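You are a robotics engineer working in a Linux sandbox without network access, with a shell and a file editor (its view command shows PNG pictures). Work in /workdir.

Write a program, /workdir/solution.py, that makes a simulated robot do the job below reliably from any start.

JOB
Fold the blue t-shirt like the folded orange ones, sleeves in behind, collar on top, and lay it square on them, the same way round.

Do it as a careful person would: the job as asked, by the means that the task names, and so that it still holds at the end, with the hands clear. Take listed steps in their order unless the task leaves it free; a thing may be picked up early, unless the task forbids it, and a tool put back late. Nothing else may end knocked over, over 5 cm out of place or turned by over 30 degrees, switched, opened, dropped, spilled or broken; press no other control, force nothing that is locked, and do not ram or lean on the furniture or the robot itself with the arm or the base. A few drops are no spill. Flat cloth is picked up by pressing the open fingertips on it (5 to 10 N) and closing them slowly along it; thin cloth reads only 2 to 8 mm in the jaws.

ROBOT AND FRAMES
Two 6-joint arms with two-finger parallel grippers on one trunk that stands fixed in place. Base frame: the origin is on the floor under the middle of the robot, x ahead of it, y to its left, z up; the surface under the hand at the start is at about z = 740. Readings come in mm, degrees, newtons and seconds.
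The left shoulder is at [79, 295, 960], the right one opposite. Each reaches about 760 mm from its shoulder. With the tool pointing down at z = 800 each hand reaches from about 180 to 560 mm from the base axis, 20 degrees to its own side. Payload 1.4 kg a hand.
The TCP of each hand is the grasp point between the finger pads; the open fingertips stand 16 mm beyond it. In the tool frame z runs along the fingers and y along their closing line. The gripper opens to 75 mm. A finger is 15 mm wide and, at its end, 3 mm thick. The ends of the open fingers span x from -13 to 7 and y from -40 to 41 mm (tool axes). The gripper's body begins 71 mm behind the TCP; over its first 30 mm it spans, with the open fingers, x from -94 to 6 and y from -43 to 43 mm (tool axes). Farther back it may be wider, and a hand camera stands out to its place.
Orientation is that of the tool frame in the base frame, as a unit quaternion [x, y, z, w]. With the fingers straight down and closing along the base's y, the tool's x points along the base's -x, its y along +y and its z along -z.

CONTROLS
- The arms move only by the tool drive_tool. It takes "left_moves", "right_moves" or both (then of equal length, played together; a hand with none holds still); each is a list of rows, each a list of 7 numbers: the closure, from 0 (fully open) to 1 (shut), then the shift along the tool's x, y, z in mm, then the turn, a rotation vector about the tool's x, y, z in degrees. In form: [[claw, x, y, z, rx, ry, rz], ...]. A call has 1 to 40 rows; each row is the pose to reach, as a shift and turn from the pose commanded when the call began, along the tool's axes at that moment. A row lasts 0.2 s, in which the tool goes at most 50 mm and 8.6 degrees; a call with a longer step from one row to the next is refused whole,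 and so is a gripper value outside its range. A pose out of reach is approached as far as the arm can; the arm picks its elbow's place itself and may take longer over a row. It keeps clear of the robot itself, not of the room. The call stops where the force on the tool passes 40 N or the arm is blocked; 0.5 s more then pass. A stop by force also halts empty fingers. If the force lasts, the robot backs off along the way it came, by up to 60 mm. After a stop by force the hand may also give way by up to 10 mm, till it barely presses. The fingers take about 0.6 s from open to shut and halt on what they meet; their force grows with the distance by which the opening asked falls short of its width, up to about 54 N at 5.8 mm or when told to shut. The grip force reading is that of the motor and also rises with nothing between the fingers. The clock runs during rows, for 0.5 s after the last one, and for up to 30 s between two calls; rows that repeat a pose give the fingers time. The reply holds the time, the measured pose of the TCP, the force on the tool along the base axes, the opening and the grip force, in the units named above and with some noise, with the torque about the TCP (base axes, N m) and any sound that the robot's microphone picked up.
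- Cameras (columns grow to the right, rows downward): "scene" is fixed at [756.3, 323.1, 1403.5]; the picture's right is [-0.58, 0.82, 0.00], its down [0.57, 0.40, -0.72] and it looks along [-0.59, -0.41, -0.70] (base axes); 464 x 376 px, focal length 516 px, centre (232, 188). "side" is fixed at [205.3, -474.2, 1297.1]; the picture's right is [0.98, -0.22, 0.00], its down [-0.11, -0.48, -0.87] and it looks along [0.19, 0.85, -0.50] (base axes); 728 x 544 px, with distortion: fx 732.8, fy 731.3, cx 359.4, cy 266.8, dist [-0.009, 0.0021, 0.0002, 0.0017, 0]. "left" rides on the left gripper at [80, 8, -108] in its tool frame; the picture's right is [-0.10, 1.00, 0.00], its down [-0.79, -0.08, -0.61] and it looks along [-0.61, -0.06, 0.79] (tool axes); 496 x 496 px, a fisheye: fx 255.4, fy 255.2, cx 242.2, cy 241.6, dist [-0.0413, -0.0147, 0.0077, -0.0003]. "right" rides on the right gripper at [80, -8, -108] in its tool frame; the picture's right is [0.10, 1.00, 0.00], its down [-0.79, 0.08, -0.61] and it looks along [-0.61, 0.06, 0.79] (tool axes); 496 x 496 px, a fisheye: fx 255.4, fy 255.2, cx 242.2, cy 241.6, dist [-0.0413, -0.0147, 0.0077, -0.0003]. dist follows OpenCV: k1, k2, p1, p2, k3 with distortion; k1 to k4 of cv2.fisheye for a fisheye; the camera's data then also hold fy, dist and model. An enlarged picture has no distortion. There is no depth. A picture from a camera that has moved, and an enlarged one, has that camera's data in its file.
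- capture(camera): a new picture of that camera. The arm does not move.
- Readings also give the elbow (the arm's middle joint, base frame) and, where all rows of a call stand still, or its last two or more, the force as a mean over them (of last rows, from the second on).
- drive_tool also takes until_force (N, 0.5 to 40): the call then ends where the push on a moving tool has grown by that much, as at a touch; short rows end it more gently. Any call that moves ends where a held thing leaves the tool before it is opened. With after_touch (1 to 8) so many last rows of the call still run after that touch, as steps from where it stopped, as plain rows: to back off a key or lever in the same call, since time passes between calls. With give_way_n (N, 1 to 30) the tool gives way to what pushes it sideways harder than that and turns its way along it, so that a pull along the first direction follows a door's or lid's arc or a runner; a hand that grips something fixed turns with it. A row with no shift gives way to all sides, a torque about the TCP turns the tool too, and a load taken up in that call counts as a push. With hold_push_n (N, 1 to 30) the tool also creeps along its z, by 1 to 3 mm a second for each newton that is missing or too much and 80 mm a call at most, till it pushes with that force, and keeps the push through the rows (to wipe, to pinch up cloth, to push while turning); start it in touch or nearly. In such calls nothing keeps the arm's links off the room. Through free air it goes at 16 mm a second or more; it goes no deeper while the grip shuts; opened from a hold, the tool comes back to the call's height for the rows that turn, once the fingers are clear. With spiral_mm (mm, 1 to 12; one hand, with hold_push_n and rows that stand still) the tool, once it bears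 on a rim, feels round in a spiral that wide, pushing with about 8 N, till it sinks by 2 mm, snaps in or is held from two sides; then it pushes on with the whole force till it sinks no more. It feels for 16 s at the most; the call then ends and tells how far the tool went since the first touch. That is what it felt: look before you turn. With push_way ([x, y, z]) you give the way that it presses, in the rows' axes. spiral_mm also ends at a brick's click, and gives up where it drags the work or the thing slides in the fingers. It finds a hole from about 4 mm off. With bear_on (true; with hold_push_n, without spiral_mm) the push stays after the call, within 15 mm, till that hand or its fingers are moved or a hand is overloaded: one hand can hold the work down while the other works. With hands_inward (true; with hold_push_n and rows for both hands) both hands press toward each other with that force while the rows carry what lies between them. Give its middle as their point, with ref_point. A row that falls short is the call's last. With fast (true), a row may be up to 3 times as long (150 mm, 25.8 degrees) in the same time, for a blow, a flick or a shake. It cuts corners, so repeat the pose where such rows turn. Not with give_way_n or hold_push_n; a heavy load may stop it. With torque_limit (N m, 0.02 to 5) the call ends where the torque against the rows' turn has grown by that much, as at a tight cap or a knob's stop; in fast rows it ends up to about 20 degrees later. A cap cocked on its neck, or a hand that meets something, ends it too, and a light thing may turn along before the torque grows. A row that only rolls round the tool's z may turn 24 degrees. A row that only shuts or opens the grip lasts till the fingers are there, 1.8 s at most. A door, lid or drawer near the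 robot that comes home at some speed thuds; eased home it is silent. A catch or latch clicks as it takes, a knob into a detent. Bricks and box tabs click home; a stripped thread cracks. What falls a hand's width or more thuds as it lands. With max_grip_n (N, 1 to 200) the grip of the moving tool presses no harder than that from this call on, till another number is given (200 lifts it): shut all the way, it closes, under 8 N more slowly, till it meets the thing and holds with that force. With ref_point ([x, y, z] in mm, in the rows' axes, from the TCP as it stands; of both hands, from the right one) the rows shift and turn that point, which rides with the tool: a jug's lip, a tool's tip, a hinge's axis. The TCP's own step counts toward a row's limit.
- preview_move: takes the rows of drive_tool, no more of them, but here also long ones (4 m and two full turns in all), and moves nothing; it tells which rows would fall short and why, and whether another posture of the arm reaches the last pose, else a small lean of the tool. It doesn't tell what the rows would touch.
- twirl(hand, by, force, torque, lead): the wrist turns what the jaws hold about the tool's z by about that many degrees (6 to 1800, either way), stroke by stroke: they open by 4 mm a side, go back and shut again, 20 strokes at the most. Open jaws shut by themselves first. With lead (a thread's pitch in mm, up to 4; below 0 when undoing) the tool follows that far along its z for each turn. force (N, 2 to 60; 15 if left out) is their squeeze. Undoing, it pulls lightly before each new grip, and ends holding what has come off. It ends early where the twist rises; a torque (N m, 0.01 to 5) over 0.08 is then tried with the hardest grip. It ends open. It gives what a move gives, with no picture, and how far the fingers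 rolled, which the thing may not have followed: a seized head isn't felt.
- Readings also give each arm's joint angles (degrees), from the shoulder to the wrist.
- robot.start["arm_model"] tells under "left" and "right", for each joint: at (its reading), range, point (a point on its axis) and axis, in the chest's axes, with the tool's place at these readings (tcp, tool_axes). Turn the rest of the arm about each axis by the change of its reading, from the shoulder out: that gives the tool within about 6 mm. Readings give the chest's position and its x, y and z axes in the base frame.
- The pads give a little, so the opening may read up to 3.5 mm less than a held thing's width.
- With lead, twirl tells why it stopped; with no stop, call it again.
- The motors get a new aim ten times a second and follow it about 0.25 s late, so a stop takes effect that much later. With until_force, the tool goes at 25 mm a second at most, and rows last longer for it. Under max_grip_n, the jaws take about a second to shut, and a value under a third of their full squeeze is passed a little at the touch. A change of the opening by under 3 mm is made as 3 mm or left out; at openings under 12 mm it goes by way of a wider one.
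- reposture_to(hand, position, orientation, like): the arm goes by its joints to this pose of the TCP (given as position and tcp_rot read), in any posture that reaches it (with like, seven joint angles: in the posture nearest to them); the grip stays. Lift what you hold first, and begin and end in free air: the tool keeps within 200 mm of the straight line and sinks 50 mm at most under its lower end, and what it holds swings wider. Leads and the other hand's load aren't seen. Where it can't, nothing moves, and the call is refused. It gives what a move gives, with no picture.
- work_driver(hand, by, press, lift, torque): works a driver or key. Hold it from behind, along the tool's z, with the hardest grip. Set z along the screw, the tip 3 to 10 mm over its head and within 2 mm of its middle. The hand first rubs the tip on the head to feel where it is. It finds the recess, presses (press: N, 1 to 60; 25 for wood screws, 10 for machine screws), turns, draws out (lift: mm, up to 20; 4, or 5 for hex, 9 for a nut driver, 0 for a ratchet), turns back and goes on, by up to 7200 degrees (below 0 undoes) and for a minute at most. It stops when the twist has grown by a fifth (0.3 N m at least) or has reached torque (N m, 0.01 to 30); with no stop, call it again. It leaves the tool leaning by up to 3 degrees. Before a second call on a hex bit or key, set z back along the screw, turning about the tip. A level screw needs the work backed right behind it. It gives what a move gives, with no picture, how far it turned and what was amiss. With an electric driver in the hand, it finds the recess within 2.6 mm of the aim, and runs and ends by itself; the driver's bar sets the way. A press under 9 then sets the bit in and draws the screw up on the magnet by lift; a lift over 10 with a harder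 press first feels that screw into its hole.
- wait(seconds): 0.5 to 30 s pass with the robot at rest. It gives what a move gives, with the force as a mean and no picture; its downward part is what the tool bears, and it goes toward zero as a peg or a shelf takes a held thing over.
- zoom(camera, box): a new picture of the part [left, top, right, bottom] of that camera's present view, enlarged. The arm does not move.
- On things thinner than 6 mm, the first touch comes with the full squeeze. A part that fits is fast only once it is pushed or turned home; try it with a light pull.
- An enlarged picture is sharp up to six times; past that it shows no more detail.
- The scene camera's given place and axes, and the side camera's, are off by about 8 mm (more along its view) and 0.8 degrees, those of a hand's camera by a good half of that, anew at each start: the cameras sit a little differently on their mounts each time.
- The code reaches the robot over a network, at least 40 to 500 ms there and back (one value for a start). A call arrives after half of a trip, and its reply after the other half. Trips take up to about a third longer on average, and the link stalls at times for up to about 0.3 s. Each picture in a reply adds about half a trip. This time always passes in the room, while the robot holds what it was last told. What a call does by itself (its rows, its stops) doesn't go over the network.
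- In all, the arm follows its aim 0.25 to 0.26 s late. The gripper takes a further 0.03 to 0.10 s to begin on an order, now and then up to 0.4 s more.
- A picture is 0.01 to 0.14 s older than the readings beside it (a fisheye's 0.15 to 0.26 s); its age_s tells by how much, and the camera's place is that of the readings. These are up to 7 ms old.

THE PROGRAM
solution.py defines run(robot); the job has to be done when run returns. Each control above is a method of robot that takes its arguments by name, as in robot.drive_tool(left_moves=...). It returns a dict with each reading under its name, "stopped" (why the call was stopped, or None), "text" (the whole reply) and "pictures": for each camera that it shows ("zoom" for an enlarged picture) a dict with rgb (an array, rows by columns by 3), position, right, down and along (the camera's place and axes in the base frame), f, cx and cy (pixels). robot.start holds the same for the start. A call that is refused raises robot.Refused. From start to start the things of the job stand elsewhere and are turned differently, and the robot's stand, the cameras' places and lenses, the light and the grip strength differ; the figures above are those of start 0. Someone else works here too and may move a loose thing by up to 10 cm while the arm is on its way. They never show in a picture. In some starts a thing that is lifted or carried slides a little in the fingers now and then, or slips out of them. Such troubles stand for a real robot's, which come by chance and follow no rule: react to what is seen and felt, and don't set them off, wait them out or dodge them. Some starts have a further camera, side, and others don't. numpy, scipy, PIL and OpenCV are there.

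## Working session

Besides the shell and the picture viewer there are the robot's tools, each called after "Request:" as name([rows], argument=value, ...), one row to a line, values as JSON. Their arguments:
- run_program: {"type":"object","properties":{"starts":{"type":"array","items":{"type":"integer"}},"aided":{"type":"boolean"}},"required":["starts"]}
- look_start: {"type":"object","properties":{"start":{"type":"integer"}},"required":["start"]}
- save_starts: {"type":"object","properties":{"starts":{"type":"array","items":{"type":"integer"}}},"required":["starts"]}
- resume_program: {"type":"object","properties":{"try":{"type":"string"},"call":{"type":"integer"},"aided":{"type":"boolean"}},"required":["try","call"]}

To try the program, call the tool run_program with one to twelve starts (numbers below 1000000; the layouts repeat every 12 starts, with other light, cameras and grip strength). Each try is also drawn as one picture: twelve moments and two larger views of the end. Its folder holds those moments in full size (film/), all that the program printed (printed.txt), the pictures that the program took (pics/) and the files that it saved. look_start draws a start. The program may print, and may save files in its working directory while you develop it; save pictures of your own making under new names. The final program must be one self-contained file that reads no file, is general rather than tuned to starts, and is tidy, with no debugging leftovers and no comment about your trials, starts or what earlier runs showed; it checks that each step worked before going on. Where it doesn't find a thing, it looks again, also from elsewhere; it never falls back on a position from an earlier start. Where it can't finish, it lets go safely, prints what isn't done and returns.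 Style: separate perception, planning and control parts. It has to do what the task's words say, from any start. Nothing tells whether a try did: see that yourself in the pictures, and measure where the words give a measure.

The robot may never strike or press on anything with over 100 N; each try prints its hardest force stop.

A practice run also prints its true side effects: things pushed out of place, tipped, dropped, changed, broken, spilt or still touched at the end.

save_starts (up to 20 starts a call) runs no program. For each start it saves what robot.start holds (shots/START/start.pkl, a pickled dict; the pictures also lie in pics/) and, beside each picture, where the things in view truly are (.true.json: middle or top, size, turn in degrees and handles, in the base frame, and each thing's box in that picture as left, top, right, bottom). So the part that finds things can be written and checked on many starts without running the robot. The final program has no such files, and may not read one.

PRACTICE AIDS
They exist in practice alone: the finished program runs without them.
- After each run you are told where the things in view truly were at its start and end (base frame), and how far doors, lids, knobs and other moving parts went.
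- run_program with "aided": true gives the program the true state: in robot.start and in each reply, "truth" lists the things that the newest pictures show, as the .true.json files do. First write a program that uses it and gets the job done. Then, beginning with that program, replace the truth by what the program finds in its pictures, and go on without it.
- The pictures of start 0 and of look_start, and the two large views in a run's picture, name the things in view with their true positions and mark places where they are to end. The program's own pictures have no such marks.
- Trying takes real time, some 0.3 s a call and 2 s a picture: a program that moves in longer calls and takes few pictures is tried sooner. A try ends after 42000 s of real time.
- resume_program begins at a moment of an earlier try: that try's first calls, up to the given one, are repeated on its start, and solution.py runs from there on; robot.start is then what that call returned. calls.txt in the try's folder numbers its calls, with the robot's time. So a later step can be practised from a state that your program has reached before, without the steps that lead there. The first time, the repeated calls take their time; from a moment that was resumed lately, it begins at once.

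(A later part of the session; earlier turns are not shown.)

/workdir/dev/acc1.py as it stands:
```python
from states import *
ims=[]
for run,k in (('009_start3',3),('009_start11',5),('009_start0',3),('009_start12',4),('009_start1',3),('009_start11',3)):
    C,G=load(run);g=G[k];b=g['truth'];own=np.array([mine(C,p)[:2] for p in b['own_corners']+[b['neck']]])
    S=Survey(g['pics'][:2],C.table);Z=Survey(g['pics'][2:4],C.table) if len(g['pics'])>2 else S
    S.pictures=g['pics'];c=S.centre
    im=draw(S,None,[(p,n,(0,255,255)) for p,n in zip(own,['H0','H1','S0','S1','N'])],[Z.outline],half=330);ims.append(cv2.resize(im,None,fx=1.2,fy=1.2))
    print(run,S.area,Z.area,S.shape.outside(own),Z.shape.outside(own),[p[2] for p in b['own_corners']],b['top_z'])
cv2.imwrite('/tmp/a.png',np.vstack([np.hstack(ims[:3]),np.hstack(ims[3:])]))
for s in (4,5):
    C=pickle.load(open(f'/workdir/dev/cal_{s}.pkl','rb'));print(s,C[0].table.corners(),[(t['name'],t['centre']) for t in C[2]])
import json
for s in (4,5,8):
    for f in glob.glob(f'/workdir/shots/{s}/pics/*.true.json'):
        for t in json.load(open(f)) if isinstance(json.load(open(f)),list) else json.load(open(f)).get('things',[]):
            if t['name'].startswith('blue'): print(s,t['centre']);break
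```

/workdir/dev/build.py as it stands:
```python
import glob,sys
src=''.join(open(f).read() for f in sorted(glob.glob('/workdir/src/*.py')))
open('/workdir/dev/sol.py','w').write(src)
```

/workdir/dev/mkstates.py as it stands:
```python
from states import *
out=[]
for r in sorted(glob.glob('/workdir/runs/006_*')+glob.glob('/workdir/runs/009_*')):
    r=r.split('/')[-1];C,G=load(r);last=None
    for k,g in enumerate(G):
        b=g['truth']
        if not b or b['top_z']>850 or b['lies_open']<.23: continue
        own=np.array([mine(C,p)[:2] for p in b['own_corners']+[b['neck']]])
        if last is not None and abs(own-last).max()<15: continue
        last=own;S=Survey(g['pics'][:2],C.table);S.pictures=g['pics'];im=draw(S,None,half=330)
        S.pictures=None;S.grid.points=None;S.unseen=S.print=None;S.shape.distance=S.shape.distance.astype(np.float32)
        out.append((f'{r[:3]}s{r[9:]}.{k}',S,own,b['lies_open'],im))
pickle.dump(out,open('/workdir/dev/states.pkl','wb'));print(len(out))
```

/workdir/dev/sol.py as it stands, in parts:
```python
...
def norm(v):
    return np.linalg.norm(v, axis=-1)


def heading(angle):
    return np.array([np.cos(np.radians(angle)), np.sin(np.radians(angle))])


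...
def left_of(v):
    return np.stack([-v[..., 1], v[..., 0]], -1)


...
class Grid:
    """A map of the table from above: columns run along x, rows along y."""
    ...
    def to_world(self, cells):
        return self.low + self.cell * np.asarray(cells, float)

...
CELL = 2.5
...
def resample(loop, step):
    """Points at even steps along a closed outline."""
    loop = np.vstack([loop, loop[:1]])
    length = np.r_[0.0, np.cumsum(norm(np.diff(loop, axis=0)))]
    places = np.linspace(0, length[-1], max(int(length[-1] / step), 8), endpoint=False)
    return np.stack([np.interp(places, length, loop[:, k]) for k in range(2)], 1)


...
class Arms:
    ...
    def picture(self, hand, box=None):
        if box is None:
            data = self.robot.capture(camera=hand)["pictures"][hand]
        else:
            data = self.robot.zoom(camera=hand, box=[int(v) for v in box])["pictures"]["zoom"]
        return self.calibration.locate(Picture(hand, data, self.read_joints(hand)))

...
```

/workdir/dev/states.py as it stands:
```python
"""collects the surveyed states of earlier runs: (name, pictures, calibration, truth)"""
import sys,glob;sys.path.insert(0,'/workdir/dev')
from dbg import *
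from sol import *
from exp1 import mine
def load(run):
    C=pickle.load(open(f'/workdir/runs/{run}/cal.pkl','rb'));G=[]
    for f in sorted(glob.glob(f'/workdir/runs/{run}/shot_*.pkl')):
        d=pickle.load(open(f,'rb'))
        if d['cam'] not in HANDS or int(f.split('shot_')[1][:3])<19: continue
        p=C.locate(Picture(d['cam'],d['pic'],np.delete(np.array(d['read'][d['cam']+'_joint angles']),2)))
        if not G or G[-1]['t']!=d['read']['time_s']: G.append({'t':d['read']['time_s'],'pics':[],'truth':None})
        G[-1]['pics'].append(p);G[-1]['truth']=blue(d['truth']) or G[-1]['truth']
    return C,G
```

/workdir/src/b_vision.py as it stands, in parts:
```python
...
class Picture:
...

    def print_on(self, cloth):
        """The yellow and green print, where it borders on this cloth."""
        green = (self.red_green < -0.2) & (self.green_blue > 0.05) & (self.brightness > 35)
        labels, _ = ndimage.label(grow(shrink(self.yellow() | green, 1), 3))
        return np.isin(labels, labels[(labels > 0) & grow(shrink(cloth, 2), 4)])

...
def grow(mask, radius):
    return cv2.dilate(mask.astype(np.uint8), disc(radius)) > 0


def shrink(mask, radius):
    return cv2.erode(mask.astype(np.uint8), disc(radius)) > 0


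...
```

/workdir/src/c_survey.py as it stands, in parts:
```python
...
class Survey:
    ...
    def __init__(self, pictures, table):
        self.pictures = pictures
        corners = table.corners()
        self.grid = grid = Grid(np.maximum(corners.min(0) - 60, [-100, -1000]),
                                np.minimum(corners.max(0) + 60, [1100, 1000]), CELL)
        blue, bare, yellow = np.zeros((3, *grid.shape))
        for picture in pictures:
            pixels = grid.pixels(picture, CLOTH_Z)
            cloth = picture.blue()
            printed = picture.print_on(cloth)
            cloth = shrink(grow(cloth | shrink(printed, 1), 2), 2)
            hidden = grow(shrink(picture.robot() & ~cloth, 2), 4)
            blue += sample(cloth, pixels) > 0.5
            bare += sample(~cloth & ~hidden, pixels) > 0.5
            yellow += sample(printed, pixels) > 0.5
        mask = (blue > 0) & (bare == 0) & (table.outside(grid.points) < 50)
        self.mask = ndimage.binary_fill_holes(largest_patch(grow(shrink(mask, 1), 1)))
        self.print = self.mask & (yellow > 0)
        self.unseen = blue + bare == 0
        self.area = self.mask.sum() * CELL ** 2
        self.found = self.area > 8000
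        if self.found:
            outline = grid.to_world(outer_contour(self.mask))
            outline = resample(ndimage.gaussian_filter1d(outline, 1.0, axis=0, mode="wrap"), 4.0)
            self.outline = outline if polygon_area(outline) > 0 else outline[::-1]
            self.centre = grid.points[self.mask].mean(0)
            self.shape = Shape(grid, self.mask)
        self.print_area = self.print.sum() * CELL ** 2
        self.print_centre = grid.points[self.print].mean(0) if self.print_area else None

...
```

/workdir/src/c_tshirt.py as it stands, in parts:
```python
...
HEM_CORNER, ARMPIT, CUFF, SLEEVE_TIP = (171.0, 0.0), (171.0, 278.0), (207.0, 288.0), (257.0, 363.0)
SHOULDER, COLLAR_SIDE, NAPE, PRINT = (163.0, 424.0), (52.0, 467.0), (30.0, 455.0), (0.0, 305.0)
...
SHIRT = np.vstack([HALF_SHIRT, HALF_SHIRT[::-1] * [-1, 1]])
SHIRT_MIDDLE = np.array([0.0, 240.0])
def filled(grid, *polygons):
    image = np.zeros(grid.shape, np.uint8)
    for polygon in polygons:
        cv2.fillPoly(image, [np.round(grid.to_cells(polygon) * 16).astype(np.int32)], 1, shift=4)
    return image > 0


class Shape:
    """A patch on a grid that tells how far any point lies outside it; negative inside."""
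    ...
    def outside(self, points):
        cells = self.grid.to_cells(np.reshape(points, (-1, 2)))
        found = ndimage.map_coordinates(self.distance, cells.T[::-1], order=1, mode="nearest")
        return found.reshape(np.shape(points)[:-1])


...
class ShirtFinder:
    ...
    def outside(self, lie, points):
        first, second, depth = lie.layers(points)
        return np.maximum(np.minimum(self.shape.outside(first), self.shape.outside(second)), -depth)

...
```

View /tmp/a.png

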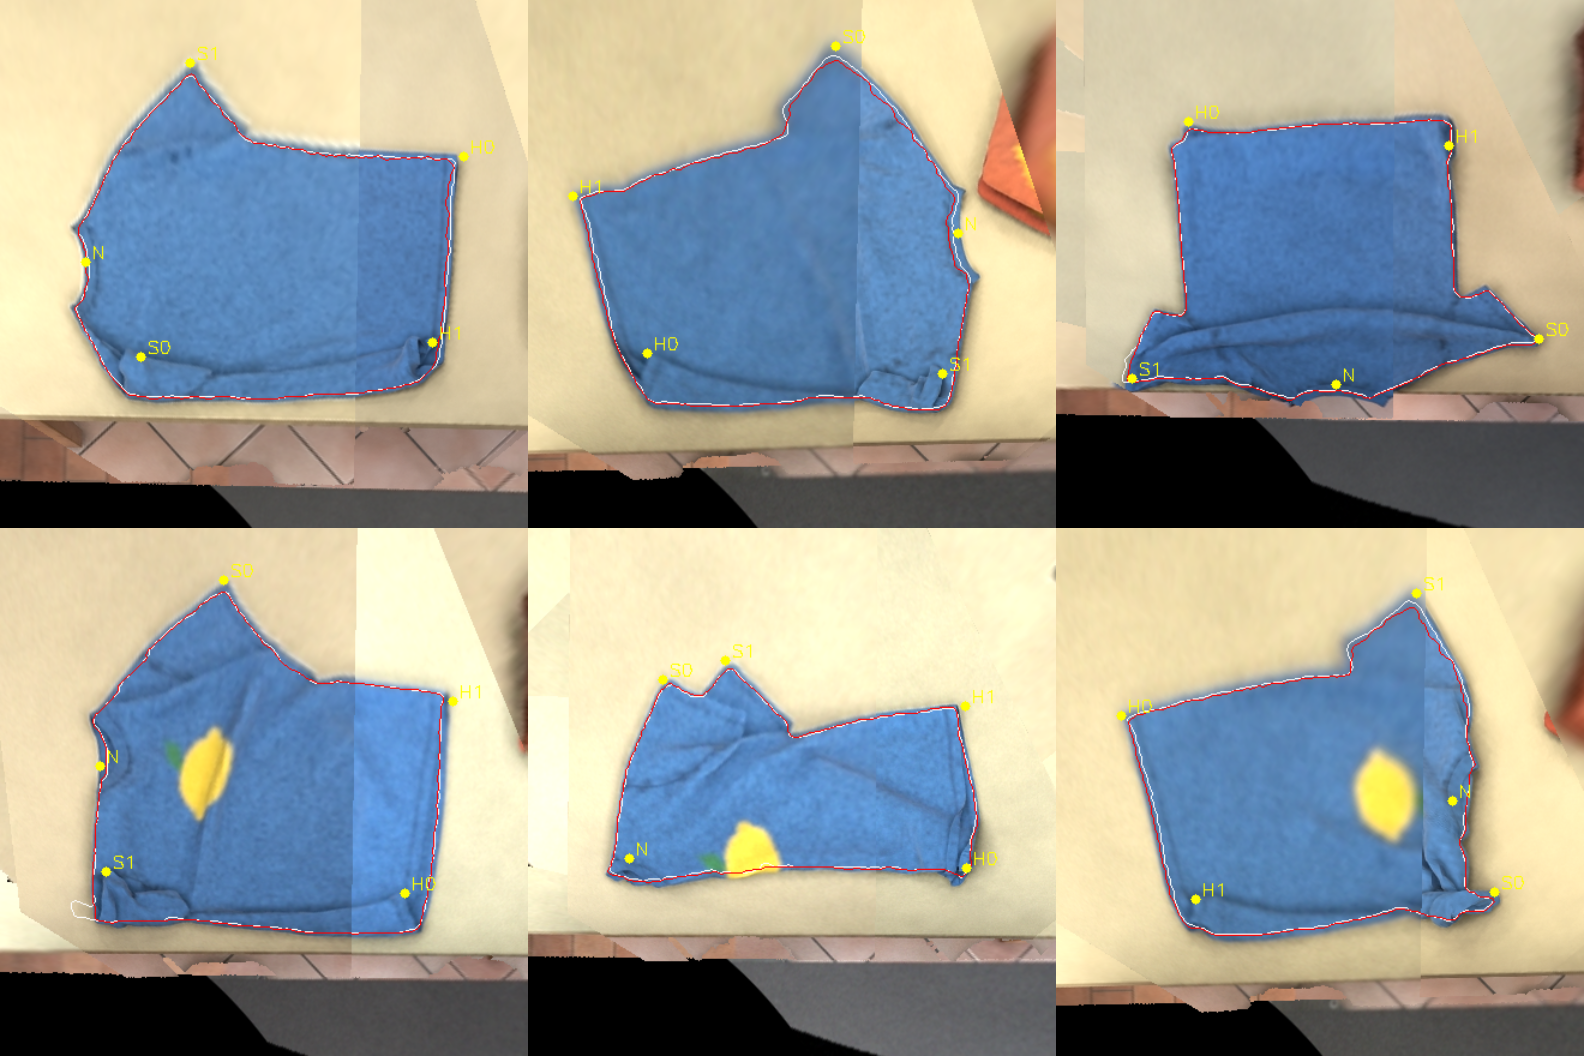

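```bash
cd /workdir && python - <<'E'
import re
s=open('src/b_vision.py').read()
s=s.replace('''    def print_on(self, cloth):''','''    def to_blurred_edge(self, mask):
        """The mask, widened to where its colour has half faded into that around it."""
        inside, around = shrink(mask, 3), grow(mask, 9) & ~grow(mask, 5)
        if not inside.any() or not around.any():
            return mask
        tint = self.colour[..., 2] - self.colour[..., 0]
        own, other = np.median(tint[inside]), np.median(tint[around])
        return mask | (grow(mask, 4) & (abs(tint - own) < abs(tint - other)))

    def print_on(self, cloth):''')
open('src/b_vision.py','w').write(s)
s=open('src/c_survey.py').read()
s=s.replace("cloth = shrink(grow(cloth | shrink(printed, 1), 2), 2)","cloth = shrink(grow(picture.to_blurred_edge(cloth) | shrink(printed, 1), 2), 2)")
open('src/c_survey.py','w').write(s)
E
python dev/build.py; python dev/acc1.py | head -6
```

```text
009_start3 147387.5 148287.5 [  8.4 -15.3 -45.6   8.2  -2.3] [  8.4 -15.3 -45.9   5.8  -3.4] [742.0, 761.0, 746.0, 742.0] 793.0
009_start11 153987.5 155056.25 [-29.5   3.2   3.3 -16.2  -0.5] [-32.    2.4   2.6 -16.8   1.1] [748.0, 743.0, 741.0, 758.0] 768.0
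009_start0 125225.0 125618.75 [  5.   -7.5  -1.2  -9.  -11.5] [  2.7  -7.2  -1.9  -7.9 -11.5] [742.0, 742.0, 758.0, 749.0] 775.0
009_start12 145262.5 147112.5 [-29.6   8.4  11.1 -17.8   5.9] [-30.4   8.4   8.4 -17.8   1.5] [747.0, 742.0, 741.0, 759.0] 777.0
009_start1 88981.25 91787.5 [ -3.5   9.5   7.6  10.5 -19.7] [ -3.7  10.4   4.1   7.2 -21.2] [751.0, 742.0, 742.0, 743.0] 771.0
009_start11 132650.0 133600.0 [  4.2 -27.8   3.3   5.1 -19.9] [  4.2 -28.9   0.8   5.1 -20.8] [742.0, 756.0, 754.0, 745.0] 785.0
```

View /tmp/a.png

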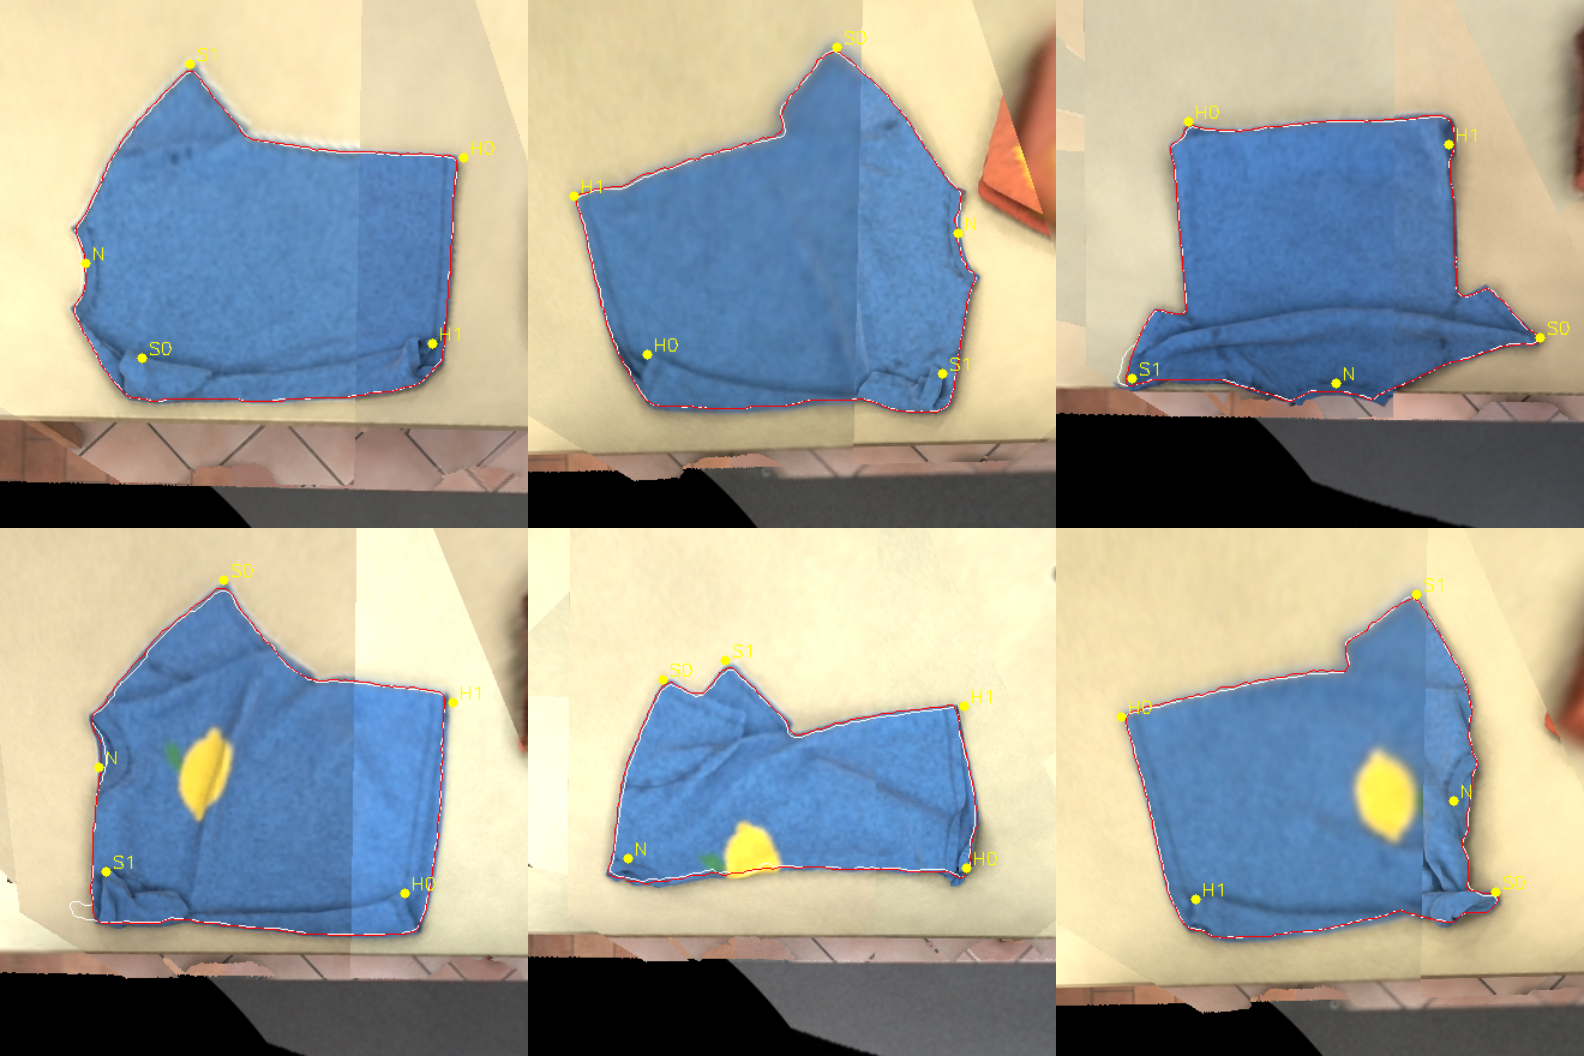

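```bash
cd /workdir && cat >> src/c_tshirt.py <<'E'


@dataclass
class Spread:
    """The shirt lying flat, its middle at `origin` and its collar toward `angle`."""
    origin: np.ndarray
    angle: float
    score: float = 0.0

    @property
    def up(self):
        return heading(self.angle)

    @property
    def across(self):
        return -left_of(self.up)

    def on_table(self, own):
        return self.origin + (np.asarray(own, float) - SHIRT_MIDDLE) @ np.array([self.across, self.up])

    def own(self, points):
        return SHIRT_MIDDLE + (points - self.origin) @ np.array([self.across, self.up]).T


SHIRT_GRID = Grid((-600, -400), (600, 900), CELL)


def fit_spread(survey):
    """The flat shirt that covers the cloth and shares the most of its outline."""
    shirt = Shape(SHIRT_GRID, filled(SHIRT_GRID, SHIRT))
    rim, outline = resample(SHIRT, 10.0), survey.outline[::3]
    field, stamp = Grid(survey.centre - 560, survey.centre + 560, 8.0), Grid((-340, -340), (348, 348), 8.0)
    distance = survey.shape.outside(field.points)
    near, edge = np.exp(-(distance / 12) ** 2).astype(np.float32), (abs(distance) < 4).astype(np.float32)
    guesses = []
    for angle in range(0, 360, 5):
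        beyond = shirt.outside(Spread(np.zeros(2), angle).own(stamp.points))
        gain = cv2.matchTemplate(near, (abs(beyond) < 4).astype(np.float32), cv2.TM_CCORR)
        loss = cv2.matchTemplate(edge, np.clip(beyond / 20 - 0.5, 0, 1.5).astype(np.float32), cv2.TM_CCORR)
        _, score, _, cell = cv2.minMaxLoc(gain - loss)
        guesses.append(Spread(field.to_world(cell) + 340, angle, score))
    scores = np.array([guess.score for guess in guesses])
    peaks = [g for g, top in zip(guesses, ndimage.maximum_filter1d(scores, 5, mode="wrap")) if g.score == top]

    def misses(x):
        spread = Spread(x[:2], x[2])
        return survey.shape.outside(spread.on_table(rim)), np.maximum(shirt.outside(spread.own(outline)), 0)

    fits = []
    for guess in sorted(peaks, key=lambda guess: -guess.score)[:6]:
        x = least_squares(lambda x: np.concatenate(misses(x)), np.r_[guess.origin, guess.angle], loss="arctan",
                          f_scale=9.0, x_scale=[4, 4, 1], max_nfev=20).x
        off_rim, uncovered = misses(x)
        spread = Spread(x[:2], x[2], 10.0 * np.exp(-(off_rim / 8) ** 2).sum()
                        - 12.0 * np.clip(uncovered / 20 - 0.5, 0, 1.5).sum())
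        if survey.print_area > 2000:
            spread.score -= 6.0 * np.clip(norm(spread.on_table(PRINT) - survey.print_centre) - 25, 0, 80)
        fits.append(spread)
    return sorted(fits, key=lambda spread: -spread.score)
E
python dev/build.py; python dev/mkstates.py; cat > dev/fit2.py <<'E'
from states import *
import time
D=pickle.load(open('/workdir/dev/states.pkl','rb'));ims=[]
for name,S,own,op,im in D:
    if op<.45: continue
    t=time.time();L=fit_spread(S);l=L[0];t=time.time()-t
    P=l.on_table(np.array([HEM_CORNER,np.multiply(HEM_CORNER,[-1,1]),np.multiply(SLEEVE_TIP,[-1,1]),SLEEVE_TIP,(0,456)]))
    e=min(norm(P-own),norm(P[[1,0,3,2,4]]-own),key=lambda e:np.minimum(e,100).sum())
    T=lambda P:(439-((P-S.centre+330)/1.5)[...,::-1]).astype(np.int32)
    im=im.copy();cv2.polylines(im,[T(l.on_table(resample(SHIRT,8.)))],True,(0,0,255),2)
    for p,n in zip(own,'HHSSN'): cv2.circle(im,tuple(T(p).tolist()),5,(0,255,255),-1);cv2.putText(im,n,tuple((T(p)+4).tolist()),0,.7,(0,255,255),2)
    cv2.putText(im,f'{name} {l.score:.0f}/{L[1].score:.0f} e{int(np.median(e))}',(4,24),0,.8,(0,0,0),2);ims.append(cv2.resize(im,(270,270),interpolation=cv2.INTER_AREA))
print(t,len(ims))
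while len(ims)%6: ims.append(ims[0]*0)
cv2.imwrite('/tmp/a.png',np.vstack([np.hstack(ims[i:i+6]) for i in range(0,len(ims),6)]))
E
python dev/fit2.py
```

```text
66
0.21388936042785645 34
```

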